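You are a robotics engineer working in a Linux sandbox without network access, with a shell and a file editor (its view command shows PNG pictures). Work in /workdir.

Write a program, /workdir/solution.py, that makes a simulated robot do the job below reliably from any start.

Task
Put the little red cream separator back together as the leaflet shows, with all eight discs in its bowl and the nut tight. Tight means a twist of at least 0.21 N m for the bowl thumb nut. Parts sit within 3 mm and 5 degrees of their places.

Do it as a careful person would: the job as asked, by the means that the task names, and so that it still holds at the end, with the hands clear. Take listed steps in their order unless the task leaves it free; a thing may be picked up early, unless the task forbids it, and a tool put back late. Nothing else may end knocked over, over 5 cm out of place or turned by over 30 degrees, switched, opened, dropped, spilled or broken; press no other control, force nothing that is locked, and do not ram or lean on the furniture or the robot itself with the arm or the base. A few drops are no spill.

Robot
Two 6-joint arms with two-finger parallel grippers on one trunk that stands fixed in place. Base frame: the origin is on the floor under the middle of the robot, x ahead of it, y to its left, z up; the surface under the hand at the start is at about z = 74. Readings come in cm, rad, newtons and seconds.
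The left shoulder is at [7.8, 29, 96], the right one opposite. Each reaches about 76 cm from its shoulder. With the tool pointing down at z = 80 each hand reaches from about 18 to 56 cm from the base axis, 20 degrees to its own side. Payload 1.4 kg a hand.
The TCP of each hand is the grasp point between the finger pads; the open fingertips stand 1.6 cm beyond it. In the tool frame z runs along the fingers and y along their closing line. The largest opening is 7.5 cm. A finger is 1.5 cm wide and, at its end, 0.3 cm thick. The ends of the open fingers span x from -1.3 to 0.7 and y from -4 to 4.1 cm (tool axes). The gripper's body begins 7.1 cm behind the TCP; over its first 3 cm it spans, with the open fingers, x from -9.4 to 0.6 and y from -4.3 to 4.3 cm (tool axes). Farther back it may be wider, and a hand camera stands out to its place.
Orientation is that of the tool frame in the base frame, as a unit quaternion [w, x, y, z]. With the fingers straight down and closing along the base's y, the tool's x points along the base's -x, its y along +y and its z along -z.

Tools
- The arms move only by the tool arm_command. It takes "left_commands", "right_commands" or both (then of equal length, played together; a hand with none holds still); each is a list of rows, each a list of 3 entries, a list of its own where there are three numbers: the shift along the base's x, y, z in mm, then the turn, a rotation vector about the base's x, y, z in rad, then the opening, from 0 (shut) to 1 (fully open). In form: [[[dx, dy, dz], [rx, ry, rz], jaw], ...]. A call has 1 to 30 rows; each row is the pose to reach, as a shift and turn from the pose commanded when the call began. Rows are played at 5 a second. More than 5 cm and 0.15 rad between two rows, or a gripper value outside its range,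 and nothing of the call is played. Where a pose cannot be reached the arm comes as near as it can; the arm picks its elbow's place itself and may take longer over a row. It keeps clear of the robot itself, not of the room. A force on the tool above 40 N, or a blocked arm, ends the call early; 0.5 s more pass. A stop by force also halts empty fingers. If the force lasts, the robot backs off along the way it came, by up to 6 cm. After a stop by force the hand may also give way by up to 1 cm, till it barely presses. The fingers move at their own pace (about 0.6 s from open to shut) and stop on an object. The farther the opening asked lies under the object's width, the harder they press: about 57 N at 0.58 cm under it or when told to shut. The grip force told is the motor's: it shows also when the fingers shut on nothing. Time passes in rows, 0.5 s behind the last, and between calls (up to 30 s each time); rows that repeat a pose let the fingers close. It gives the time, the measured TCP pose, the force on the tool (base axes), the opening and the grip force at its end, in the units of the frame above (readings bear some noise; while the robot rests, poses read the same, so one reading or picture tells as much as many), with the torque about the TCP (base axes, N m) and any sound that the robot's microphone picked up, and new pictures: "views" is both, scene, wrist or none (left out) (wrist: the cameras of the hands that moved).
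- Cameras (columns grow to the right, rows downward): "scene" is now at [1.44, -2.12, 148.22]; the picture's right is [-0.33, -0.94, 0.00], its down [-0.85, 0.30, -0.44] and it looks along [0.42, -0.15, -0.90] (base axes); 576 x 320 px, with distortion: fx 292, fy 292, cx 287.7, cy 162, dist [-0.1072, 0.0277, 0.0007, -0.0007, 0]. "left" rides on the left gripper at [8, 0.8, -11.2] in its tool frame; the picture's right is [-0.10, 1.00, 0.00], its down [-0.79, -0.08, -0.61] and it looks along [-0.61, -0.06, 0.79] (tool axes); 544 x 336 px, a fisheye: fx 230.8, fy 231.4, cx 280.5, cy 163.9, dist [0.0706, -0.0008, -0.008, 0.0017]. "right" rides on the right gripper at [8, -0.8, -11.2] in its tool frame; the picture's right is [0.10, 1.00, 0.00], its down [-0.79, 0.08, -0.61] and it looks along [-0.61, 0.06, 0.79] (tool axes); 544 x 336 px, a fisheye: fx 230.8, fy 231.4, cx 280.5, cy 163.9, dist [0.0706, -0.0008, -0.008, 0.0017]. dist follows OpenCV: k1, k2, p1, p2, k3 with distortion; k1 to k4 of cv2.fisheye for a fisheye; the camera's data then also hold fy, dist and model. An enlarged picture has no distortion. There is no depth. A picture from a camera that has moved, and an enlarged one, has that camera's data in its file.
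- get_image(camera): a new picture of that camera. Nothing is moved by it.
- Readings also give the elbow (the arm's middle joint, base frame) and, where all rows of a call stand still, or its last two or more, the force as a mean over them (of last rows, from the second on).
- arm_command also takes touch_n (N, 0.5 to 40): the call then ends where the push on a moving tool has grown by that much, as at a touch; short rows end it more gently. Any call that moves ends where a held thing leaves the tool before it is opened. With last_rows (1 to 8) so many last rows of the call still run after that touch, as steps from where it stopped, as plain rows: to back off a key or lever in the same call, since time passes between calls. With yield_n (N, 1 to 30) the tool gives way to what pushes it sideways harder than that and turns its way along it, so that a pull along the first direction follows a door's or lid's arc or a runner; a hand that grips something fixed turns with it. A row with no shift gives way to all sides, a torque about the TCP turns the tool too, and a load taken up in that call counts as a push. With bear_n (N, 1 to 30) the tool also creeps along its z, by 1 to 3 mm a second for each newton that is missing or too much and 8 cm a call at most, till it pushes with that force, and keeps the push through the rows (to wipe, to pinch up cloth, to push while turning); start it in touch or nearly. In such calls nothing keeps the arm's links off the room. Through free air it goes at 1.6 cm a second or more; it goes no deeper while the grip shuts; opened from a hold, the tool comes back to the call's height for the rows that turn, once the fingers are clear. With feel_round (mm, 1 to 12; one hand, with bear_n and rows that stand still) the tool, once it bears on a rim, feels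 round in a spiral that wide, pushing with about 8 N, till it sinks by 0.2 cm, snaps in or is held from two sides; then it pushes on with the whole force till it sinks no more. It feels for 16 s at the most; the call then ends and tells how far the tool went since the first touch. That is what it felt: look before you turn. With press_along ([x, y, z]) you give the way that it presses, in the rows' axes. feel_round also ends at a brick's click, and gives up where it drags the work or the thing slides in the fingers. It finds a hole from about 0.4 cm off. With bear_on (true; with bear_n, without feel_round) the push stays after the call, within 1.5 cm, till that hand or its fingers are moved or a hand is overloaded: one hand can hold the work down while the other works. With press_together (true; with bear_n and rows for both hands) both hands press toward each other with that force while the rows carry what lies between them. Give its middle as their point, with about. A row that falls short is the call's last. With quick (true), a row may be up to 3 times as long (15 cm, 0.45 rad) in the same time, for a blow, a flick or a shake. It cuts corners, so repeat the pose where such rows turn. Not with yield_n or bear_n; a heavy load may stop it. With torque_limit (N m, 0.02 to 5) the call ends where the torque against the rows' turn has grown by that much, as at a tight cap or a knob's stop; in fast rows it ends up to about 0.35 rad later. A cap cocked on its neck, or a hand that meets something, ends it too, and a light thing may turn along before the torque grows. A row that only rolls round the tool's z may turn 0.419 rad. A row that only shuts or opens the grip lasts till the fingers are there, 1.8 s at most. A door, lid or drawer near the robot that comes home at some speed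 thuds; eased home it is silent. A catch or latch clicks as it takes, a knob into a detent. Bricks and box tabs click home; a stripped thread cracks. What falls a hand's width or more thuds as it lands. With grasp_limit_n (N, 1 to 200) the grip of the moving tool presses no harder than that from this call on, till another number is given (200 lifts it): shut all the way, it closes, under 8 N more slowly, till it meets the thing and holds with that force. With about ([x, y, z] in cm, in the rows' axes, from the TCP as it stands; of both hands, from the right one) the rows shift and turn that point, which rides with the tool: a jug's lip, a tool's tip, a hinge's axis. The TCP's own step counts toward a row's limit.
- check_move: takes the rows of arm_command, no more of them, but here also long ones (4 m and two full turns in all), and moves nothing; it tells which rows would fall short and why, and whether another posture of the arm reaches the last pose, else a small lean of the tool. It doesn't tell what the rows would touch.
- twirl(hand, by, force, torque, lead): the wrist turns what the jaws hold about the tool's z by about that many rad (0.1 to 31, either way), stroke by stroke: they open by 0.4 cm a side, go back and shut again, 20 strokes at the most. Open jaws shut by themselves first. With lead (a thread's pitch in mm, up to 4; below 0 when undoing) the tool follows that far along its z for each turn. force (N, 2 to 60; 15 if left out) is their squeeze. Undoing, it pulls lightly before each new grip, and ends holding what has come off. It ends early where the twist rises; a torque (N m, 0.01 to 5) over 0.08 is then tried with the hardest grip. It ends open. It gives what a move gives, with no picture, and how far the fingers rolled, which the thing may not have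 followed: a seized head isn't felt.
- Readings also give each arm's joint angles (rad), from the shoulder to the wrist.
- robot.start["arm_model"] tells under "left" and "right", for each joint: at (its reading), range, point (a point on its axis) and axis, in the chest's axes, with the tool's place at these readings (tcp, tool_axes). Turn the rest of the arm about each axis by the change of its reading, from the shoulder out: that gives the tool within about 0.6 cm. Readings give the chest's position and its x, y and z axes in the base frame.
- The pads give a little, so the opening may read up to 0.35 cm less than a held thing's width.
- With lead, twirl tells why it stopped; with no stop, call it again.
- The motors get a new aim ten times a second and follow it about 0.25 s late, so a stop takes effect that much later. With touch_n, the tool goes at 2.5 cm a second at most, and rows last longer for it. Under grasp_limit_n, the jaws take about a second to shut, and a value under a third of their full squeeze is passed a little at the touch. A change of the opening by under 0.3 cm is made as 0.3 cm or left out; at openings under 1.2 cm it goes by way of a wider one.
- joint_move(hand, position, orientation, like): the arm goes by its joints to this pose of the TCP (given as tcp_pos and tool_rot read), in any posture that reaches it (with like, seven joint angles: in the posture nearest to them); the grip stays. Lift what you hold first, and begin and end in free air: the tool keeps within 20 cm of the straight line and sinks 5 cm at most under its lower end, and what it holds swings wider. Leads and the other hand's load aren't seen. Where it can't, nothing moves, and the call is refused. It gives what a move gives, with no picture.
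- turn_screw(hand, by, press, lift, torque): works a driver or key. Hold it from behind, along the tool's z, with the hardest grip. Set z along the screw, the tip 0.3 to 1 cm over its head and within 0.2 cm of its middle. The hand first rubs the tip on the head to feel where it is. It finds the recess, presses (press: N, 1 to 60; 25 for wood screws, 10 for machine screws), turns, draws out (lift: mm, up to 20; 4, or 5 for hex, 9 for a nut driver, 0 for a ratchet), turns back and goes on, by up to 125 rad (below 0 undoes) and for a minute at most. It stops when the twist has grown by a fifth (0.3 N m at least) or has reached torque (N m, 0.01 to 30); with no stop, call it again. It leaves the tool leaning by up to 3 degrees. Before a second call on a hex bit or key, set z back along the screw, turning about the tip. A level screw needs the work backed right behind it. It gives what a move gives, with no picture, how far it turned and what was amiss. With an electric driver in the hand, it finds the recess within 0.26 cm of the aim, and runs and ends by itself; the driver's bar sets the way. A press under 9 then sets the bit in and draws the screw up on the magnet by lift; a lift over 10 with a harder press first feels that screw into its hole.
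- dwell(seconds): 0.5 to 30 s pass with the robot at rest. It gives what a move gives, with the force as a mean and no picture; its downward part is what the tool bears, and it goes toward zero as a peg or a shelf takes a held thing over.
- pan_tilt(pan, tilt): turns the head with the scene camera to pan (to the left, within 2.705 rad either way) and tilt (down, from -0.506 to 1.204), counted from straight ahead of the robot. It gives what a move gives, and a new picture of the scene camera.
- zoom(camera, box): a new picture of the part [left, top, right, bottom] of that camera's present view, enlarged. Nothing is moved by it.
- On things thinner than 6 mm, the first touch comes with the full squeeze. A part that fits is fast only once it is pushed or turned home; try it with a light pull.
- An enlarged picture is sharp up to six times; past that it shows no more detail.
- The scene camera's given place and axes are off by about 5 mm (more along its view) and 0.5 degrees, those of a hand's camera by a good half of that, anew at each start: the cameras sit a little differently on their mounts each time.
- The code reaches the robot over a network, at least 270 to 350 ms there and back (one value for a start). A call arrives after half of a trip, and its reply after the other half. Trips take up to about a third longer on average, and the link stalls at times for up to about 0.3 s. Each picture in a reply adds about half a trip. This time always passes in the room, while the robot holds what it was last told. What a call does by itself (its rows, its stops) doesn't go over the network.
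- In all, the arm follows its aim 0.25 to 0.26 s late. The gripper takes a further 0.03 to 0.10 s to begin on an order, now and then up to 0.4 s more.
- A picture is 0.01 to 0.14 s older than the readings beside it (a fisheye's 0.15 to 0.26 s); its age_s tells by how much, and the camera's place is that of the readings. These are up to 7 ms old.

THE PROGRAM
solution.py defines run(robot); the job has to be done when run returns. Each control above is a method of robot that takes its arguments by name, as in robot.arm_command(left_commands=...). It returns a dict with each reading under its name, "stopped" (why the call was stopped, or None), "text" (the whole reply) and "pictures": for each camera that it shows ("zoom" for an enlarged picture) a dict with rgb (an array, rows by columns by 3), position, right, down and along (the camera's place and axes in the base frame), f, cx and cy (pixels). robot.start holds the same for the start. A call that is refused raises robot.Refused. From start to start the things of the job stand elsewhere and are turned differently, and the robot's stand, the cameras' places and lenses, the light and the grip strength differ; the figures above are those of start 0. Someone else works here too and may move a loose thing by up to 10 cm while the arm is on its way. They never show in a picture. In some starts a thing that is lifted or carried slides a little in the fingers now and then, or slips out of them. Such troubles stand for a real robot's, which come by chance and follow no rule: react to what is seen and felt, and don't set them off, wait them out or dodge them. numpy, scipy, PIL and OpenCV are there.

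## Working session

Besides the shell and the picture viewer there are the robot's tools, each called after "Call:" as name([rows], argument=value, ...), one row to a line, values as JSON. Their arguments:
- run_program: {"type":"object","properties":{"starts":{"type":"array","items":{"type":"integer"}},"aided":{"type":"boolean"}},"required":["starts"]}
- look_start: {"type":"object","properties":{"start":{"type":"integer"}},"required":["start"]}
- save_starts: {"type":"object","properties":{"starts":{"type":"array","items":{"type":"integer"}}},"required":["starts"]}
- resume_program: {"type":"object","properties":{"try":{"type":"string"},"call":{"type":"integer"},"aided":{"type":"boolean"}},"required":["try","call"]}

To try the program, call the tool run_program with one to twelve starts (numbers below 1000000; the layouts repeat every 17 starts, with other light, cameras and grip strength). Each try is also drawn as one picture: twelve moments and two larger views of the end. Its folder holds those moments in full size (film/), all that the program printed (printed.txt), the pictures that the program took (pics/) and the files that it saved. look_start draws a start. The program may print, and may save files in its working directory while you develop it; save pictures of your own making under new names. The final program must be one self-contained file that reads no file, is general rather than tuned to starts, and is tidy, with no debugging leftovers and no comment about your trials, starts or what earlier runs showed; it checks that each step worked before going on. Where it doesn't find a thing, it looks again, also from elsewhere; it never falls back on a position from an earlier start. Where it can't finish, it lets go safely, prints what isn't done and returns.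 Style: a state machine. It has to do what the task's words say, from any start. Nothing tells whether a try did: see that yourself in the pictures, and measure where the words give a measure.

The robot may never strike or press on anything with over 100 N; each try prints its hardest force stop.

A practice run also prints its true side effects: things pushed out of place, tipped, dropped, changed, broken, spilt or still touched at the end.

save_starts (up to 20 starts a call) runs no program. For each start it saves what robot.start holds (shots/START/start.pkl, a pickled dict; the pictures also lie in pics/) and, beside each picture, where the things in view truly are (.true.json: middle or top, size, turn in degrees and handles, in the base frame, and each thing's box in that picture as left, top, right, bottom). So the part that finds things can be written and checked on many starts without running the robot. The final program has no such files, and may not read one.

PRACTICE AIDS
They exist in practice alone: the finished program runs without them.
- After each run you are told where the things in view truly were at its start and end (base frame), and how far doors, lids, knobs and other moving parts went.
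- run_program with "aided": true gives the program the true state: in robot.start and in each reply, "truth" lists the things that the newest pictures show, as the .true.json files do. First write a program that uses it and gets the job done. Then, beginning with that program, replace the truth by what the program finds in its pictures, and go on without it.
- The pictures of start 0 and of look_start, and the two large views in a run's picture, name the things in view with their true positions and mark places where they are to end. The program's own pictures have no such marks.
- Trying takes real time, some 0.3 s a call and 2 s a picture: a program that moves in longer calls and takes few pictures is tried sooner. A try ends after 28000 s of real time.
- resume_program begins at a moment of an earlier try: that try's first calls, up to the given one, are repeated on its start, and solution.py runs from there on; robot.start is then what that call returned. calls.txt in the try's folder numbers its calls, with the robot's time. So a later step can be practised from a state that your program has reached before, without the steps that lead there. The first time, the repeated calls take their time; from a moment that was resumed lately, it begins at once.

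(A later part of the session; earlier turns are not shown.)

```bash
cd /workdir; cat dev/src/g_job.py
```

```text
# ---------------------------------------------------------------- the job

MOST_SETBACKS = 12      # for each step
AWKWARD = 4.5           # cost of a plan over which a part is rather passed on to the other arm


class Failure(Exception):
    """The job can't go on."""


def lined_up(T, target, keep_bearing=False):
    """The target, turned about its axis to be nearest to the pose unless its bearing matters."""
    return target if keep_bearing else pose(target[:3, 3], swing(T[:3, 2], target[:3, 2]) @ T[:3, :3])


class Job:
    """A state machine: each state is a method that returns the next state."""

    def __init__(self, robot):
        self.robot = robot
        self.world = World(robot)
        self.steps = list(STEPS)
        self.arm = self.part = self.plan = None
        self.load = None            # the held part, in the tool frame
        self.setbacks, self.failed_plans, self.grip_higher = 0, [], 0.0
        self.stroke = None          # tool poses round the nut
        self.turned = None          # how far the nut has been turned since it was put on
        self.nut_resists = False

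    def note(self, *what): pass

    @property
    def step(self):
        return self.steps[0]

    @property
    def grip(self):
        return self.plan.grip

    @property
    def support(self):
        return self.world.of_kind(self.step.on)[0]

    @property
    def held(self):
        pieces = self.load.pieces
        if self.part.kind is RING and self.arm.width < 5.4:     # it is squashed between the fingers
            across, squash = self.plan.hold[:3, 1], 1 - (self.arm.width + 0.15) / (2 * RING.shape.radius)
            pieces = [(RING.shape, pose(rotation=np.eye(3) - squash * np.outer(across, across)))]
        return Body(pieces, self.arm.tool @ self.load.T)

    def candidates(self):
        return [part for part in self.world.of_kind(self.step.kind) if not part.seated]

    def seat(self, height=0.0):
        """Where the part of this step belongs, or a pose that much higher."""
        seat = self.support.T @ pose(UP * (self.step.height + height))
        if self.step.bearing is not None:
            seat = seat @ spin(yaw_of(self.world.stand.T) + self.step.bearing - yaw_of(seat))
        return seat

    def seat_for(self, T, height=0.0):
        """The same, turned as the part at this pose best goes there."""
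        return lined_up(T, self.seat(height), self.step.bearing is not None)

    def tool_over_seat(self, height):
        return self.seat_for(self.held.T, height) @ inverse(self.load.T)

    def off_seat(self):
        """The twist by which the part lies off its seat."""
        return twist_to(self.seat_for(self.part.T), self.part.T)

    def sits(self):
        return np.all(sizes(self.off_seat()) < (0.3, self.step.play, self.step.lean * DEG))

    def clear_height(self):
        """Height over the seat at which the part passes over the tower."""
        return max(part.top for part in self.world.tower) - self.seat()[2, 3] + 1.2

    def lowest(self):
        """How near over its seat the held part is brought; the fingertips that reach under the ring stay clear."""
        under = self.held.position[2] - apply(self.arm.tool, finger_points(self.arm.width))[:, 2].min()
        return self.step.drop + (max(under, 0) if self.part.kind is RING else 0)

    def can_insert(self):
        """Tells whether the hand, as it now holds the part, has reach and room at the seat."""
        world, arm = self.world, self.arm
        tools = np.array([self.tool_over_seat(height) for height in (self.lowest(), self.step.mouth + 0.8)])
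        gaps = np.minimum(hand_clearance(world, arm, tools, arm.width, world.tower),
                          clearance(world, apply_all(tools, finger_points(arm.width))) + 0.3)
        self.note("room", gaps.round(2), arm.joints_for(tools)[1].round(2))
        return gaps.min() > -0.2 and arm.joints_for(tools)[1].min() > -0.03

    def grips(self):
        """Tells by the opening whether the fingers are shut on the part."""
        width = self.arm.width
        return 2.35 < width < 5.95 if self.part.kind is RING else -0.45 < width - self.grip.width < 0.25

    def grip_pose(self):
        """The tool's pose at the part, with the fingertips clear of what lies under the part."""
        goal = self.part.T @ self.plan.hold
        tips = apply(goal, finger_points(self.grip.width))[:, 2].min()
        if self.world.on_tower(self.part):
            floor = self.seat(0.12)[2, 3]
        else:
            floor = min(MAT, self.part.points()[:, 2].min()) - 0.1
        return raised(goal, max(floor - tips, 0) + self.grip_higher)

    def plan_for(self, part, target, rise, keep_bearing):
        """The better of the two arms' ways to take the part to the target, or None."""
        plans = [best_plan(self.world, arm, part, target, rise, keep_bearing, self.failed_plans)
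                 for arm in self.world.arms]
        return min(filter(None, plans), key=lambda plan: plan.cost + (plan.arm is not self.arm), default=None)

    def plan_to_seat(self, part):
        step, grip = self.step, grip_for(self.world, part)
        lowest = step.drop + (grip.depth - grip.height) * (part.kind is RING)
        return self.plan_for(part, self.seat(lowest), self.clear_height() - lowest + 0.5, step.bearing is not None)

    def plan_to_pass_on(self, direct_cost):
        """A plan to set the part down where the other arm gets at it well, if that is the better way."""
        part, place = self.part, free_place(self.world, self.part)
        if place is None or part.holder or len(part.pieces) > 1 or self.world.on_tower(part):
            return None
        first, second = self.plan_for(part, place, pick_rise(part), False), self.plan_to_seat(Part(part.kind, place))
        if first and second and max(first.cost, second.cost + 2.5) < direct_cost:
            return replace(first, to_seat=False)
        return None

    def setback(self, what):
        """Counts an attempt at this step that has failed."""
        self.note("setback", what)
        self.setbacks += 1
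        if self.setbacks >= MOST_SETBACKS:
            raise Failure(f"the {self.step.kind.name} {what}")

    # ------------------------------------------------------------ moves

    def travel(self, arm, goal, **options):
        if arm.move(route(self.world, arm, goal, self.load if arm is self.arm else None), **options):
            raise Blocked

    def rise(self, height):
        self.arm.move([(raised(self.arm.tool, height), True, BRISK)])

    def park(self, arm):
        if np.linalg.norm((arm.tool - arm.parked())[:3, 3]) > 3:
            self.travel(arm, arm.parked())

    def take_over(self, arm):
        """Makes this arm the one that works."""
        for other in self.world.arms:
            if other is not arm:
                self.arm = other
                self.park(other)
        self.arm = arm
        if not arm.calibrated:
            self.calibrate(arm)

    def overlook(self, aside, back, turned, tilt):
        """Brings the hand high over the table, short of a point beside the stand, and turns it inward (degrees)."""
        arm, side = self.arm, np.sign(self.arm.turret[1])
        height = max(body.top for body in self.world.bodies()) + 10
        way = (self.world.stand.position + [0, side * aside, 0] - arm.turret) * [1, 1, 0]
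        place = arm.turret * [1, 1, 0] + unit(way) * min(np.linalg.norm(way) - back, 44) + UP * min(height, 102)
        heading = np.arctan2(way[1], way[0]) - side * turned * DEG
        arm.move(route(self.world, arm, pose(place, tool_axes(heading, tilt * DEG))), FULL_OPENING)

    def calibrate(self, arm):
        """Looks at the table from a few sides to learn the arm's errors."""
        fingers_found, views = False, 0
        for view in ((22, 8, 25, 15), (5, 9, -20, 25), (15, 14, 0, 20), (10, 5, 10, 30), (30, 10, 0, 20)):
            self.overlook(*view)
            fingers_found = fingers_found or arm.find_fingers()
            views += fingers_found and self.world.locate_camera(arm.look_round())
            self.note("calibrate", arm.side, fingers_found, views)
            if views == 2:
                arm.calibrated = True
                return
        raise Failure(f"the {arm.side} hand's camera can't find its bearings")

    def lower(self, height, speed):
        """Lowers the held part to a height over its seat; the soft arm limits the push.  Returns the height reached."""
        self.arm.move([(self.tool_over_seat(height), True, speed)], free=False)
        self.note("descend", height, twist_to(self.tool_over_seat(0), self.arm.tool))
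        return (self.held.position - self.seat()[:3, 3])[2]

    @staticmethod
    def let_go(arm, opening, rise):
        """Opens the hand and draws it up."""
        arm.set_opening(opening, 2)
        arm.move([(raised(arm.tool, 1.5), True, SLOW), (raised(arm.tool, rise), True, BRISK)])

    # ------------------------------------------------------------ measurements

    def measure_tower(self, body):
        """Measures the tower in a picture that holds the body, too.  Returns the picture and whether it was seen."""
        rim = self.world.rim
        crown = rim.points()
        picture = self.arm.look(np.vstack([body.points(), crown[crown[:, 2] > rim.top - 0.5]]))
        marks = dict.fromkeys([rim, self.support, self.world.tower[-1]])
        fits = [self.world.observe(picture, mark, [body]) for mark in marks]
        self.note("tower", fits)
        return picture, any(fit.support > GOOD_FIT for fit in fits)

    def measure_held(self):
        """Measures the tower and the held part.  Returns for each whether it was seen."""
        world, arm = self.world, self.arm
        if not self.grips():
            raise Slipped
        picture, tower_seen = self.measure_tower(self.held)
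        pivot = apply(arm.tool, self.plan.contact)
        for scale in (1, 3):
            prior = spread(np.array([0.2, 0.04, 0.2]) * scale, np.array([1, 3, 1]) * scale * DEG, arm.tool[:3, :3])
            fit = match(picture, [self.held], world.screens(picture, [self.held]), pivot, prior, tries=3)
            if fit.support > GOOD_FIT:
                self.load.T = inverse(arm.tool) @ motion(fit.twist, pivot) @ self.held.T
                break
        self.note("measure", picture, fit)
        return tower_seen, fit.support > GOOD_FIT

    def measure_placed(self, depth=0.0):
        """Measures the part that was let go, so deep under its seat or higher.  Returns whether it was seen."""
        world, part = self.world, self.part
        part.T = expected = lined_up(part.T, self.seat(-depth))
        if part in world.parts:
            world.take_out(part)
        picture, _ = self.measure_tower(part)
        world.parts.append(part)

        def fit_at(height, scale):
            part.T = raised(expected, height)
            noise = spread(np.array([0.12, 0.12, 0.2]) * scale, [2 * DEG * scale, 2 * DEG * scale, part.kind.turns])
            world.belief.renew(part, noise, self.support.rates(part.position))
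            return world.fit(picture, part, tries=3)

        lowest = -1.0 if part.kind is NUT else -self.step.play      # lower down it would be the part beneath
        for scale, heights in ((1, [0.0]), (1, [0.3]), (3, np.arange(0, self.step.mouth + 0.7, 1.2))):
            fits = [(fit.support, height) for height in heights for fit in [fit_at(height, scale)[2]]
                    if fit.support > GOOD_FIT and height + fit.twist[2] > lowest]
            if fits:
                world.take_in(picture, *fit_at(max(fits)[1], scale))
                break
        else:
            part.T = expected
        self.note("verify", picture, fits, self.off_seat())
        return bool(fits)

    # ------------------------------------------------------------ states: finding the parts

    def survey(self):
        world = self.world
        for arm in world.arms:
            arm.move([(arm.parked(), False, FAST)])
        for pan in (0.0, 0.6, -0.7):
            for _, guess in search(world.head.aim(pan, 1.0), STAND, pose((45, 0, MAT)), (30, 55), 2):
                centre = guess[:3, 3]
                pictures = [world.head.look(centre + [1, 0, 1], 60)]
                world.admit(world.sightings(pictures[0], STAND, centre, (6, 6), False))
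                if world.parts:
                    world.stand.seated, world.leaflet = True, Body(LEAFLET, world.stand.T)
                    pictures += [world.head.look(centre + [ahead, aside, 1], 60)
                                 for ahead in (-8, 9) for aside in (25, -30)]
                    return self.choose if world.find_in(pictures, centre, (28, 60)) else self.look_elsewhere
        raise Failure("the stand is not found")

    def look_around(self):
        """Looks for a lost part near its last place."""
        if self.part in self.world.parts:
            self.world.take_out(self.part)
            self.world.doubts.append(self.part.position)
        self.turned = None
        self.park(self.arm)
        centre = self.part.position * [1, 1, 0] + UP * MAT
        picture = self.world.head.look(centre, 50)
        found = self.world.find_in([picture], centre, (14, 14))
        self.note("around", picture, found)
        return self.choose if found else self.look_elsewhere

    def look_elsewhere(self):
        """Searches the whole table with the scene camera."""
        world = self.world
        for arm in world.arms:
            self.park(arm)
        for offset in ((-14, 34), (14, 34), (-14, -42), (12, -42), (-14, 0), (14, 0), (0, 58), (0, -64)):
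            centre = world.stand.position + (*offset, 1)
            picture = world.head.look(centre, 60)
            self.note("elsewhere", picture, [kind.name for kind in world.missing()])
            if world.find_in([picture], centre, (20, 30)):
                return self.choose
        return self.look_closely

    def look_closely(self):
        """Looks with the hand cameras into the places that are hidden from the scene camera."""
        world = self.world
        for arm in world.arms:
            self.take_over(arm)
            for view in ((18, 0, 40, 25), (38, 8, 0, 25)):
                self.overlook(*view)
                picture = arm.look_round()
                self.note("closely", picture, [kind.name for kind in world.missing()])
                if world.find_in([picture], arm.tool[:3, 3] * [1, 1, 0] + [8, 0, MAT], (24, 28)):
                    return self.choose
        if not (self.candidates() or world.doubts):
            raise Failure(f"the {self.step.kind.name} is not found")
        world.doubts = []
        return self.choose

    def look_for_tower(self):
        """The tower is not under the hand; someone may have moved it."""
        self.setback("can't be lined up, for the separator is not seen")
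        self.park(self.arm)
        found = self.world.find_tower()
        self.note("tower found", found, self.world.stand.position)
        return self.carry if found else self.put_back
< truncated lines 317-341 >
...())
        fit = world.observe(picture, part, tries=3)
        if fit.support < GOOD_FIT:
            world.belief.loosen(part, world.resting_spread(part, True))
            fit = world.observe(picture, part, tries=5)
        self.note("approach", picture, fit)
        if fit.support < GOOD_FIT:
            self.setback("is not where it was")
            self.failed_plans.append(self.plan)
            return self.verify if world.on_tower(part) else self.look_around
        return self.grasp

    def grasp(self):
        world, arm, part, grip = self.world, self.arm, self.part, self.grip
        goal = self.grip_pose()
        high, low = [part.T @ raised(self.plan.hold, height)
                     for height in (pick_rise(part) - 0.5, part.kind.shape.height - grip.height + grip.depth + 0.4)]
        if arm.move([(high, True, BRISK), (low, True, BRISK)]):
            raise Blocked
        arm.settle(low, (0.2, 0.6))
        arm.move([(goal, True, 0.8)], free=False)
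        self.note("descend", twist_to(goal, arm.tool))
        if arm.tool[2, 3] - goal[2, 3] < 0.7:
            arm.settle(goal, (0.12, 0.2), 2)
            if grip.press:
                arm.move([(raised(goal, -grip.press), True, SLOW)], free=False)
            self.note("at grip", twist_to(goal, arm.tool))
            arm.set_opening(0, 2, grasp_limit_n=grip.force)
            self.note("closed", arm.width)
            if self.grips():
                return self.lift
            self.grip_higher += 0.15 if arm.width > grip.width else -0.1
        self.setback("can't be gripped")
        self.failed_plans.append(self.plan)
        self.let_go(arm, grip.opening, pick_rise(part))
        world.belief.loosen(part, world.resting_spread(part, True))
        return self.verify if world.on_tower(part) else self.choose

    def lift(self):
        world, arm, part = self.world, self.arm, self.part
        world.take_out(part)
        contact = self.plan.contact
        slip = apply(inverse(arm.tool) @ part.T @ self.plan.hold, contact) - contact
        self.load = Body(part.pieces, pose(slip * [1, 0, 1]) @ inverse(self.plan.hold))
        nearly_seated = np.all(sizes(self.off_seat()) < (0.7, self.step.mouth + 0.3, 10 * DEG))
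        arm.move([(raised(arm.tool, 0.8 if nearly_seated else pick_rise(part)), True, 1.0)])
        self.note("lifted", arm.width)
        if not self.grips():
            raise Slipped
        return self.aim if nearly_seated else self.carry

    def carry(self):
        if not self.plan.to_seat:
            self.part.T = self.plan.target
            return self.put_back
        self.travel(self.arm, self.seat_for(self.plan.target, self.clear_height()) @ inverse(self.load.T))
        return self.align

    def align(self):
        """Lines the part up with its seat and brings it to just over the seat's mouth."""
        seen = self.measure_held()
        if not all(seen):
            self.rise(2.0)
            seen = self.measure_held()
        if not seen[0]:
            return self.look_for_tower
        if not (seen[1] and self.can_insert()):
            self.setback("is not held fit for its seat")
            return self.put_back
        self.arm.move([(self.tool_over_seat(self.clear_height() - 0.3), True, SLOW),
                       (self.tool_over_seat(self.step.mouth + 0.8), True, 1.0)])
        return self.aim

    def aim(self):
        height = self.step.mouth + 0.8
        for _ in range(3):
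            self.measure_held()
            if not self.can_insert():
                self.setback("sits badly in the fingers")
                return self.put_back
            level, _, askew = sizes(twist_to(self.held.T, self.seat_for(self.held.T, height)))
            self.arm.settle(self.tool_over_seat(height), (0.07, 0.35))
            self.note("aim", level, askew / DEG, twist_to(self.held.T, self.seat_for(self.held.T, height)))
            if level < 0.4 and askew < 3 * DEG:
                break
        return self.insert

    def insert(self):
        """Lowers the part.  Where it lands on a rim, it is lifted and aimed anew."""
        step = self.step
        if step.drop:
            stages = [(self.lowest(), self.lowest() + (0.9 if step.kind is RING else 0.55))]
        else:
            stages = [(-step.push, np.clip(step.mouth / 2, 0.35, 0.6))]
        if step.mouth - 1.1 > stages[0][0] + 0.5:
            stages.insert(0, (step.mouth - 1.1, step.mouth - 0.5))
        for (height, bar), speed in zip(stages, (SLOW, 1.0)):
            reached = self.lower(height, speed)
            if reached > bar:
                self.setback("does not go onto its seat")
                self.arm.move([(self.tool_over_seat(max(step.mouth, reached) + 0.8), True, SLOW)])
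                return self.aim
        if step.kind is RING:
            self.arm.settle(self.tool_over_seat(height), (0.1, 0.2), 2)
            self.note("settled", twist_to(self.tool_over_seat(0), self.arm.tool))
        return self.release

    def release(self):
        self.part.T, self.load = self.held.T, None
        rise = self.clear_height() + 0.5 - self.off_seat()[2]
        self.let_go(self.arm, self.grip.opening, max(rise, pick_rise(self.part)))
        return self.verify

    def verify(self):
        """Looks whether the part sits on its seat; if not, it is taken up again."""
        seen = self.measure_placed()
        if not (seen and self.sits()):
            self.rise(2.5)
            seen = self.measure_placed()
        if not seen:
            self.setback("is not seen on its seat")
            return self.look_around
        if not self.sits():
            self.setback("does not sit right")
            return self.choose
        return self.brace if self.part.kind is NUT else self.next_step

    def next_step(self):
        self.part.seated = True
        self.setbacks, self.failed_plans, self.grip_higher, self.turned = 0, [], 0.0, None
        self.world.doubts = []
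        self.steps.pop(0)
        return self.choose

    # ------------------------------------------------------------ states: tightening the nut

    def nut_frame(self):
        """The pose of the nut for which the fingers are set; they cover it all along the thread."""
        return self.seat(0.2 - THREAD)

    def brace(self):
        """One hand takes hold of the hood, for the bowl spins freely on its spindle."""
        world, hood = self.world, self.world.of_kind(HOOD)[0]
        self.turned = self.turned or 0.0
        best = best_brace(world, hood, self.nut_frame(), world.tower + [self.part])
        if not best:
            raise Failure("the hands can't get at the bowl to tighten the nut")
        arm, hold, turner = best
        self.note("brace", arm.side, angle_between(hold[:3, 2], -UP) / DEG)
        if not turner.calibrated:
            self.take_over(turner)
        self.take_over(arm)
        for height in (5.0, 2.0):
            self.travel(arm, raised(hood.T @ hold, height), opening=FULL_OPENING)
            picture = arm.look(np.vstack([hood.points(), self.part.points(), raised(hood.T, -3)[:3, 3]]))
            fits = [world.observe(picture, part, tries=3) for part in (world.stand, hood)]
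            self.note("hover", picture, fits)
            if max(fit.support for fit in fits) < GOOD_FIT:
                self.setback("can't be tightened, for the bowl is not seen")
                self.park(arm)
                world.find_tower()
                return self.brace
        arm.move([(hood.T @ hold, True, 0.8)])
        arm.settle(hood.T @ hold, (0.08, 0.3))
        self.note("at grip", twist_to(hood.T @ hold, arm.tool))
        arm.set_opening(0, 2, grasp_limit_n=30)
        self.note("closed", arm.width, twist_to(hood.T @ hold, arm.tool))
        if abs(arm.width - GRIPS[HOOD].width) > 0.45:
            self.setback("can't be tightened, for the bowl is not held")
            self.let_go(arm, FULL_OPENING, 5.0)
            return self.brace
        arm.move([(raised(hood.T @ hold, -1.0), True, SLOW)], free=False)
        self.note("descend", twist_to(hood.T @ hold, arm.tool))
        world.bracing, self.arm = {arm: arm.tool}, turner
        self.stroke = best_stroke(world, turner, self.nut_frame(), world.tower + [self.part])[1]
        if self.stroke is None:
            raise Blocked
        self.note("stroke", turner.side, len(self.stroke), angle_between(self.stroke[0][:3, 2], -UP) / DEG)
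        return self.reach_nut

    def leave_bowl(self):
        """Both hands let go, the one at the nut first."""
        self.let_go(self.arm, self.grip.opening, 4.0)
        self.arm.move(route(self.world, self.arm, self.arm.parked()))
        (self.arm,), self.world.bracing = self.world.bracing, {}
        self.arm.move([(self.arm.tool, True, SLOW)], free=False)
        self.let_go(self.arm, FULL_OPENING, 7.0)

    def reach_nut(self):
        """The other hand comes over the nut and looks how far it has run down."""
        self.travel(self.arm, raised(self.nut_frame() @ self.stroke[0], 3.5), opening=self.grip.opening)
        seen = self.measure_placed(-self.off_seat()[2])
        depth = -self.off_seat()[2]
        self.note("turns", self.turned / TURN, depth)
        if self.turned > 4 * TURN and depth < 0.15 or self.turned < TURN and not seen:
            self.setback("does not take the thread")
            self.leave_bowl()
            self.turned = None
            return self.choose
        if self.turned > 12 * TURN:
            self.setback("does not get tight")
        return self.tighten if self.nut_resists or self.turned > 8.5 * TURN else self.screw

    def twist(self, angle, force, torque, speed):
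        """Turns the nut stroke by stroke, clockwise for an angle over 0.  Returns whether it resisted with the torque."""
        arm, goal, sense = self.arm, self.turned + angle, int(np.sign(angle))
        tools = self.nut_frame() @ self.stroke[::sense]
        while (goal - self.turned) * sense > 15 * DEG:
            arm.move([(tools[0], True, 0.8)])
            arm.settle(tools[0], (0.12, 0.25), 2)
            arm.set_opening(0, 2, grasp_limit_n=force)
            self.note("closed", arm.width, arm.torque)
            if not self.grips():
                raise Slipped
            for piece in [tools] if speed == FAST else np.array_split(tools[1:], len(tools) // 2):
                legs = [(raised(tool, -0.5), True, speed) for tool in piece]
                stopped = arm.move(legs, free=False, torque_limit=torque) or ""
                resists = "torque" in stopped or sense * arm.torque[2] > torque + FRICTION
                self.note("twist", arm.width, arm.torque, twist_to(piece[-1], arm.tool))
                if stopped or resists:
                    break
            reached = int(np.argmin([sizes(twist_to(arm.tool, tool))[2] for tool in tools]))
            self.turned += sense * reached * (HEADINGS[1] - HEADINGS[0])
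            arm.set_opening(self.grip.opening, 2)
            arm.move([(tool, True, FAST) for tool in tools[reached::-1]])
            if resists:
                return True
            if stopped:
                raise Blocked
        return False

    def screw(self):
        """Runs the nut down the thread."""
        self.nut_resists = self.twist(2 * TURN, 25, 0.18, FAST)
        return self.reach_nut

    def tighten(self):
        """Turns slowly with the hardest grip.  The nut is tight when it resists twice at the same place."""
        self.nut_resists = self.twist(TURN / 2, 60, TIGHT, 1.0)
        place = self.turned
        if not (self.nut_resists and self.twist(TURN / 8, 60, TIGHT, 1.0) and self.turned - place < 35 * DEG):
            return self.reach_nut
        if self.turned < 4 * TURN and self.off_seat()[2] > -0.35:
            return self.unscrew
        self.leave_bowl()
        return self.next_step

    def unscrew(self):
        """The nut has jammed at the top of the thread: it is turned back to let it start anew."""
        self.setback("jams on the thread")
        self.twist(-self.turned - TURN / 2, 60, 2 * TIGHT, FAST)
        self.turned, self.nut_resists = 0.0, False
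        return self.reach_nut

    # ------------------------------------------------------------ states: troubles and the end

    def recover(self):
        """The part has slipped out of the fingers, unless it has only given way in them."""
        self.setback("keeps slipping out of the fingers")
        if self.world.bracing:
            self.nut_resists = self.turned > 4 * TURN
            self.let_go(self.arm, self.grip.opening, 3.5)
            return self.reach_nut
        if self.load:
            if self.grips():
                return self.carry
            if self.world.on_tower(self.held):
                return self.release
            self.part.T, self.load = self.held.T, None
        self.let_go(self.arm, self.grip.opening, 2.0)
        return self.look_around

    def back_off(self):
        """The arm has met something or its own limits."""
        self.setback("can't be reached")
        if not self.plan:
            return self.choose if self.world.parts else self.survey
        if self.world.bracing:
            self.leave_bowl()
        self.rise(3.0)
        if self.turned is not None:
            return self.brace
        if self.load:
            return self.put_back if self.setbacks % 4 == 0 else self.carry
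        self.failed_plans.append(self.plan)
        return self.choose

    def put_back(self):
        """Sets the held part down at its place on the mat."""
        arm, part = self.arm, self.part
        goal = part.T @ inverse(self.load.T)
        arm.move(route(self.world, arm, raised(goal, pick_rise(part)), self.load))
        arm.settle(raised(goal, pick_rise(part)), (0.1, 0.4))
        arm.move([(goal, True, SLOW)], free=False)
        self.load = None
        self.let_go(arm, self.grip.opening, pick_rise(part))
        self.world.put_down(part)
        self.failed_plans.append(self.plan)
        return self.choose

    def finish(self):
        for arm in self.world.arms:
            self.arm = arm
            self.park(arm)

    def give_up(self, reason):
        """Lets go of everything safely and tells what is left to do."""
        for needed, action in ((self.world.bracing, self.leave_bowl), (self.load, self.put_back),
                               (self.world.parts, self.finish)):
            if needed:
                with contextlib.suppress(Blocked, Slipped, self.robot.Refused):
                    action()
        print(f"Stopped: {reason}.  Not done:", ", ".join(step.kind.name for step in self.steps))


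def run(robot):
    job = Job(robot)
    state = job.survey
    while state:
        try:
            state = state()
        except Slipped:
            state = job.recover
        except (Blocked, robot.Refused):
            state = job.back_off if job.steps else None
        except Failure as failure:
            state = job.give_up(failure)
```

```bash
cd /workdir; cat dev/src/f_plan.py
```

```text
# ---------------------------------------------------------------- choosing grips and ways

HEADINGS = np.arange(-180, 180, 10) * DEG
TILTS = np.arange(0, 61, 5) * DEG               # of the fingers against a part's axis
RIGHTING_TILTS = np.arange(-50, 61, 5) * DEG    # the same for a part that leans far
GIVING_TILTS = np.arange(100, 261, 10) * DEG    # and for one that is held out to the other hand
CRUISE = MAT + 12.5         # nothing loose stands this tall
DECK = (16.5, 86.5)         # front and top of the plate that bears the arms


@dataclass
class Plan:
    cost: float
    arm: Arm
    grip: Grip
    hold: np.ndarray        # the tool in the part's frame
    contact: np.ndarray     # where the pads touch the part, in the tool frame
    target: np.ndarray      # the part where it is put; None if it is handed over
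    to_seat: bool = True    # or only to a place on the mat, for the other arm


def clearance(world, points, radii=0.0, without=()):
    """For each row of points, the least gap between balls round them and the things in the room."""
    gaps = (world.leaflet.distance(points) - radii).min(-1)
    low, high = points.reshape(-1, 3).min(0), points.reshape(-1, 3).max(0)
    for body in world.bodies(without):
        if level_distance(np.clip(body.middle, low, high), body.middle) < 19:
            gaps = np.minimum(gaps, (body.distance_from_above(points) - radii).min(-1))
    return gaps


def robot_clearance(world, arm, points, radii):
    """For each row of points, the least gap between balls round them and the rest of the robot."""
    gaps = [np.maximum(points[..., 0] - DECK[0], points[..., 2] - DECK[1]),
            np.maximum(level_distance(points, arm.turret) - 5.5, points[..., 2] - 101)]
    for other, (tool, width) in world.bracing.items():
        if other is not arm:
            (centres,), other_radii = other.balls(tool[None])
            gaps.append((np.linalg.norm(points[..., None, :] - centres, axis=-1) - other_radii).min(-1) - 0.4)
            gaps.append(gripper_body(tool, width, palm=False).distance(points))
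    return (np.min(gaps, 0) - radii).min(-1)


def hand_clearance(world, arm, tools, opening, touched=()):
    """Gap round the hand and wrist at each of the tool poses.  The fingers may come near what is touched."""
    centres, radii = arm.balls(tools)
    fingers = apply_all(tools, finger_points(opening))
    return np.min([clearance(world, centres, radii), clearance(world, fingers, without=touched),
                   robot_clearance(world, arm, centres, radii), robot_clearance(world, arm, fingers, 0.0),
                   (centres[..., 2] - radii).min(1) - MAT], 0)


def contact_at(grip, tilt):
    return pad_contact(grip.depth, tilt if TILTS[0] <= tilt <= TILTS[-1] else 0.0)


def holds(grip, side=1, tilts=TILTS):
    """Tool poses in a part's frame: tilts by headings."""
    axes = tool_axes(*[angles.ravel() for angles in np.meshgrid(HEADINGS, tilts)]).reshape(len(tilts), -1, 3, 3)
    contacts = np.array([[contact_at(grip, tilt)] for tilt in tilts])
    return pose(UP * grip.height + side * grip.wall * axes[..., 1], axes) @ pose(-contacts)


def posture_costs(q, margin):
    costs = 4 * np.maximum(1 - margin / 0.3, 0) ** 2 + 0.6 * q[:, 5] ** 2 + 2.4 * (q[:, 4] - np.pi / 2) ** 2
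    return np.where(margin > 0.03, costs, np.inf)


def gap_costs(gaps):
    return np.where(gaps > 0.2, 4 * np.maximum(1.3 - gaps, 0) ** 2, np.inf)


def pose_costs(world, arm, tools, rise, opening, touched):
    """How awkward it is to come down by rise to each of the tool poses; infinite where it can't be done."""
    shape, tools = tools.shape[:-2], tools.reshape(-1, 4, 4)
    q, margin = arm.joints_for(tools)
    costs = posture_costs(q, np.minimum(margin, arm.joints_for(raised(tools, rise))[1]))
    able = costs < np.inf
    if able.any():
        costs[able] += gap_costs(hand_clearance(world, arm, tools[able], opening, touched))
    return costs.reshape(shape)


def lowest_tip(tools, opening):
    """The height of the fingers' lowest point at each of the tool poses."""
    return (tools[..., 2, :3] @ finger_points(opening).T).min(-1) + tools[..., 2, 3]


def floor_under(part):
    return min(MAT, part.bottom)


def grip_height(part, grip):
    return apply(part.T, UP * grip.height)[2]


def over_grip(part, grip):
    """How far the part reaches up over the place where it is gripped."""
    return part.kind.shape.height - grip.height if grip.wall else part.top - grip_height(part, grip)


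def grip_for(part, grips=GRIPS):
    """The part's grip; a thin part that lies on the table is taken with the very tips."""
    grip = grips[part.kind]
    room = grip_height(part, grip) - floor_under(part)
    return replace(grip, depth=room, tilt=0, press=0.3 * (room < 0.6)) if room < grip.depth else grip


def pick_rise(part):
    """Height over the grip from which the hand looks at a part, and by which it lifts it."""
    return max(over_grip(part, GRIPS[part.kind]) + 3.0, 4.5 if part.kind is PLUG else 3.5)


def pick_costs(world, arm, part, grip, tools, failed):
    """How awkward it is to take the part up with each of the holds; worse if a like plan has failed."""
    touched = [part, part.holder] + world.tower * bool(world.on_tower(part))
    picks = part.T @ tools
    costs = pose_costs(world, arm, picks, pick_rise(part), grip.opening, touched)
    if not grip.wall:
        slope, sunk = np.abs(picks[..., 2, 1]), np.maximum(floor_under(part) - lowest_tip(picks, grip.width), 0)
        costs += np.where((slope < 0.45) & (sunk < 0.5), 20 * slope ** 2 + 10 * sunk ** 2, np.inf)
    if part.kind is RING and part.holder:
        askew = np.abs(np.cos(HEADINGS + yaw_of(part.T) - yaw_of(part.holder.T)))
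        costs += np.where(askew < 0.6, 30 * askew ** 2, np.inf)     # the fingers have to close between its bars
    for plan in failed:
        costs += 2.0 * (plan.arm is arm) * (np.linalg.norm((tools - plan.hold)[..., :3, :3], axis=(-2, -1)) < 0.5)
    return costs


def tilt_costs(grip, tilts):
    return ((tilts[:, None] / DEG - grip.tilt) / 15) ** 2


def cheapest(costs):
    return np.unravel_index(costs.argmin(), costs.shape)


def best_plan(world, arm, part, target, rise, keep_bearing, failed):
    """The best way for the arm to take the part to the target, or None."""
    grip, best = grip_for(part), None
    tilts = TILTS if grip.wall or part.lean < 25 * DEG else RIGHTING_TILTS
    for side in (-1, 1) if grip.wall else (1,):
        tools = holds(grip, side, tilts)
        puts = pose_costs(world, arm, target @ tools, rise, grip.opening, world.tower + [part])
        costs = pick_costs(world, arm, part, grip, tools, failed) + tilt_costs(grip, tilts)
        costs += puts if keep_bearing else puts.min(1, keepdims=True)
        if len(part.pieces) > 1:
            costs[:, -side * np.sin(HEADINGS) > 0.9] = np.inf       # the tube is there
        tilt, heading = cheapest(costs)
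        if costs[tilt, heading] < (best.cost if best else np.inf):
            turned = 0.0 if keep_bearing else HEADINGS[puts[tilt].argmin()] - HEADINGS[heading]
            best = Plan(costs[tilt, heading], arm, grip, tools[tilt, heading], contact_at(grip, tilts[tilt]),
                        target @ spin(turned))
    return best


def best_giving(world, arm, part, failed):
    """The best way for the arm to take a fallen part up so that its top stays free for the other hand, or None."""
    grip = grip_for(part, GIVING_GRIPS)
    tools = holds(grip, 1, GIVING_TILTS)
    costs = pick_costs(world, arm, part, grip, tools, failed) + 4 * (1 - tools[..., 2, 2])
    costs += 8 * (1 + (part.T @ tools)[..., 2, 2])
    best = cheapest(costs)
    return Plan(costs[best], arm, grip, tools[best], contact_at(grip, np.pi), None) if costs[best] < np.inf else None


def hands_gap(giver, giver_opening, taker, taker_opening, tools):
    """The gap between two hands, for each of the taker's tool poses in the giver's tool frame."""
    own, other = hand_balls(giver.mount), hand_balls(taker.mount)
    gaps = []
    for poses, opening, balls, near in ((tools, taker_opening, other, giver_opening),
                                        (inverse(tools), giver_opening, own, taker_opening)):
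        body = gripper_body(np.eye(4), near)
        gaps += [body.distance(apply_all(poses, finger_points(opening))).min(1),
                 (body.distance(apply_all(poses, balls[:, :3])) - balls[:, 3]).min(1) - 1]
    between = np.linalg.norm(apply_all(tools, other[:, :3])[:, :, None] - own[:, :3], axis=-1)
    return np.min(gaps + [(between - other[:, 3:] - own[:, 3]).min((1, 2)) - 1], 0)


def best_exchange(world, giver, load, taker, grip, wishes):
    """Where the giver's tool best holds out its load, and the tilt and heading of the taker's hold; or None.

    wishes: the cost of each tilt for what follows.
    """
    tools = (load.T @ holds(grip)).reshape(-1, 4, 4)
    gaps = [hands_gap(giver, giver.width + wider, taker, opening, backed(tools, distance))
            for wider, opening, distance in ((0, grip.opening, 0), (0, grip.opening, 1.5), (1.4, grip.width, 0))]
    hold_costs = (gap_costs(np.min(gaps, 0)).reshape(len(TILTS), -1) + wishes).ravel()
    options = np.argsort(hold_costs + np.repeat(np.arange(len(TILTS)) % 2 * 100, len(HEADINGS)))[:40]
    places = np.array(list(itertools.product(range(26, 48, 7), range(-14, 15, 7), range(89, 112, 7))), float)
    axes = tool_axes(*np.array(list(itertools.product(range(-120, 121, 20), range(30, 111, 20)))).T * DEG)
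    offers = (pose(places[:, None, None], axes[:, None]) @ spin(HEADINGS[::3])).reshape(-1, 4, 4)
    offer_costs = posture_costs(*giver.kinematics.solve(offers)) + 0.1 * (offers[:, 2, 3] - MAT)
    good = np.argsort(offer_costs)[:6000]
    offers = offers[good]
    costs = np.stack([posture_costs(*taker.kinematics.solve(offers @ tools[k])) + hold_costs[k] + offer_costs[good]
                      for k in options], 1)
    for ranks in np.split(np.argsort(costs, None)[:6000], 20):
        offer, option = np.unravel_index(ranks, costs.shape)
        takes = offers[offer] @ tools[options[option]]
        totals = costs[offer, option] + pose_costs(world, giver, offers[offer], 0.0, giver.width, ())
        totals += sum(pose_costs(world, taker, backed(takes, back), 2.0, grip.opening, ()) for back in (0, 6)) / 2
        if totals.min() < np.inf:
            return offers[offer[totals.argmin()]], divmod(options[option[totals.argmin()]], len(HEADINGS))
    return None


def free_places(world, part):
    """Places on the mat in front of the stand with room for the part and the fingers, best first."""
    places = world.stand.position + Lathe.revolve((12, 0), np.arange(120, 271, 10) * DEG)
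    gaps = clearance(world, places[:, None] + UP, part.kind.shape.radius, without=[part])
    return [places[k] for k in np.argsort(0.01 * places[:, 1] - np.minimum(gaps, 3)) if gaps[k] > 1.5]


def resting_pose(world, arm, part, load):
    """Where the arm can set its load down: at the part's pose, or else on a free place and as upright as it can."""
    touched = world.holders_at(part.position) + world.tower * bool(world.on_tower(part))
    places = free_places(world, part)[:8]
    if not places or part.sure and pose_costs(world, arm, part.T @ inverse(load.T), 3.0, arm.width, touched) < 20:
        return part.T
    axes = tool_axes(*np.array(list(itertools.product(HEADINGS[::2], np.arange(-30, 46, 15) * DEG))).T)
    poses = pose(rotation=axes) @ load.T
    points = apply_all(poses, Body(load.pieces, np.eye(4)).points())
    poses = pose(np.array(places)[:, None] - np.c_[points.mean(1)[:, :2], points[..., 2].min(1)]) @ poses
    costs = pose_costs(world, arm, poses @ inverse(load.T), 3.0, arm.width + 1.5, ())
    costs += 30 * np.minimum(1 - poses[..., 2, 2], 0.4) + 0.1 * np.arange(len(places))[:, None]
    return poses[cheapest(costs)] if costs.min() < np.inf else part.T


def best_stroke(world, arm, nut, touched):
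    """The worth and the tool poses, in the nut's frame, of the arm's best clockwise stroke round the nut."""
    grip, best = GRIPS[NUT], (0.0, None)
    tools = holds(grip)[TILTS < 40 * DEG]
    costs = pose_costs(world, arm, nut @ tools, 2.5, grip.opening, touched)
    for tilt, first in zip(*np.nonzero(costs < 6)):
        turns = np.arange(first, first - 19, -1)
        turns = turns[:np.r_[costs[tilt, turns] < 6, False].argmin()]
        worth = (len(turns) - 1) * (1 - 0.08 * costs[tilt, turns].mean()) * np.cos(TILTS[tilt])
        best = max(best, (worth, tools[tilt, turns]), key=lambda option: option[0])
    return best


def best_brace(world, hood, nut, touched):
    """The arm that holds the hood from the side, its tool pose in the hood's frame, and the arm that turns the nut."""
    best = 0.0, None
    for (arm, turner), (height, tilt) in itertools.product((world.arms, world.arms[::-1]),
                                                           ((1.2, 80), (1.5, 85), (2.4, 88))):
        tools = pose(UP * height, tool_axes(HEADINGS, tilt * DEG)) @ pose((0, 0, -0.85))
        costs = pose_costs(world, arm, hood.T @ tools, 5.0, FULL_OPENING, [hood])
        if costs.min() < np.inf:
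            world.bracing = {arm: (hood.T @ tools[costs.argmin()], GRIPS[HOOD].width)}
            worth = best_stroke(world, turner, nut, touched)[0] / (1 + 0.06 * costs.min())
            best = max(best, (worth, (arm, tools[costs.argmin()], turner)), key=lambda option: option[0])
            world.bracing = {}
    return best[1]


def route(world, arm, goal, load=None):
    """Legs that go up, across and down to the goal, as low as is safe.  load: a held body, in the tool frame."""
    start = arm.tool
    tips = np.vstack([finger_points(arm.width)] + ([load.points()] if load else []))
    best = -np.inf, None
    for extra in np.arange(0, 25, 3):
        rises = [np.clip(CRUISE + extra - apply(T, tips)[:, 2].min(), 0, 25) for T in (start, goal)]
        if level_distance(goal[:3, 3], start[:3, 3]) < 2.5:
            rises = [extra, extra]
        rises[1] = max(rises[1], 2.0 if load else 0.0)
        legs = [(raised(start, rises[0]), True, FAST), (raised(goal, rises[1]), False, FAST), (goal, True, BRISK)]
        joints = arm.trajectory(legs)
        tools = arm.calibration.true_poses(np.linspace(joints[:-1], joints[1:], 3)[:2].reshape(-1, 6), 0.0)
        tools = np.concatenate([[start, goal], tools])
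        gaps = np.minimum(hand_clearance(world, arm, tools, arm.width), clearance(world, apply_all(tools, tips)))
        away = [level_distance(tools[:, :3, 3], T[:3, 3]) for T in (start, goal)]
        spare = (gaps - np.min([gaps[k] - 0.3 + 0.5 * away[k] for k in (0, 1)], 0).clip(None, 2.5)).min()
        if spare >= 0:
            return legs
        best = max(best, (spare, legs), key=lambda option: option[0])
    return best[1]
```

```bash
cd /workdir; sed -n 312,348p dev/src/g_job.py; ps aux | grep t48 | head -3
```

```text
        self.setback("can't be lined up, for the separator is not seen")
        self.park(self.arm)
        found = self.world.find_tower()
        self.note("tower found", found, self.world.stand.position)
        return self.carry if found else self.put_back

    # ------------------------------------------------------------ states: taking a part to its seat

    def choose(self):
        """Picks the part, the arm and the grip for the next step."""
        if not self.steps:
            return self.finish
        if not self.candidates():
            return self.look_elsewhere
        for self.part in sorted(self.candidates(), key=lambda part: level_distance(part.position, self.seat()[:3, 3])):
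            plan = self.plan_to_seat(self.part)
            if not plan or plan.cost > AWKWARD:
                plan = self.plan_to_pass_on(plan.cost if plan else np.inf) or plan
            if plan:
                self.plan, ready = plan, plan.arm.calibrated
                self.take_over(plan.arm)
                return self.approach if ready else self.choose
        self.setback("can't be brought to its place by either arm")
        return self.look_around

    def approach(self):
        """Brings the open hand over the part and measures where that is."""
        world, arm, part = self.world, self.arm, self.part
        self.travel(arm, raised(part.T @ self.plan.hold, pick_rise(part)), opening=self.grip.opening)
        picture = arm.look(part.points())
        fit = world.observe(picture, part, tries=3)
        if fit.support < GOOD_FIT:
            world.belief.loosen(part, world.resting_spread(part, True))
            fit = world.observe(picture, part, tries=5)
        self.note("approach", picture, fit)
        if fit.support < GOOD_FIT:
            self.setback("is not where it was")
agent    11747  0.0  0.0   7696  3296 ?        S    01:20   0:00 timeout 500 python3 t48.py
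```

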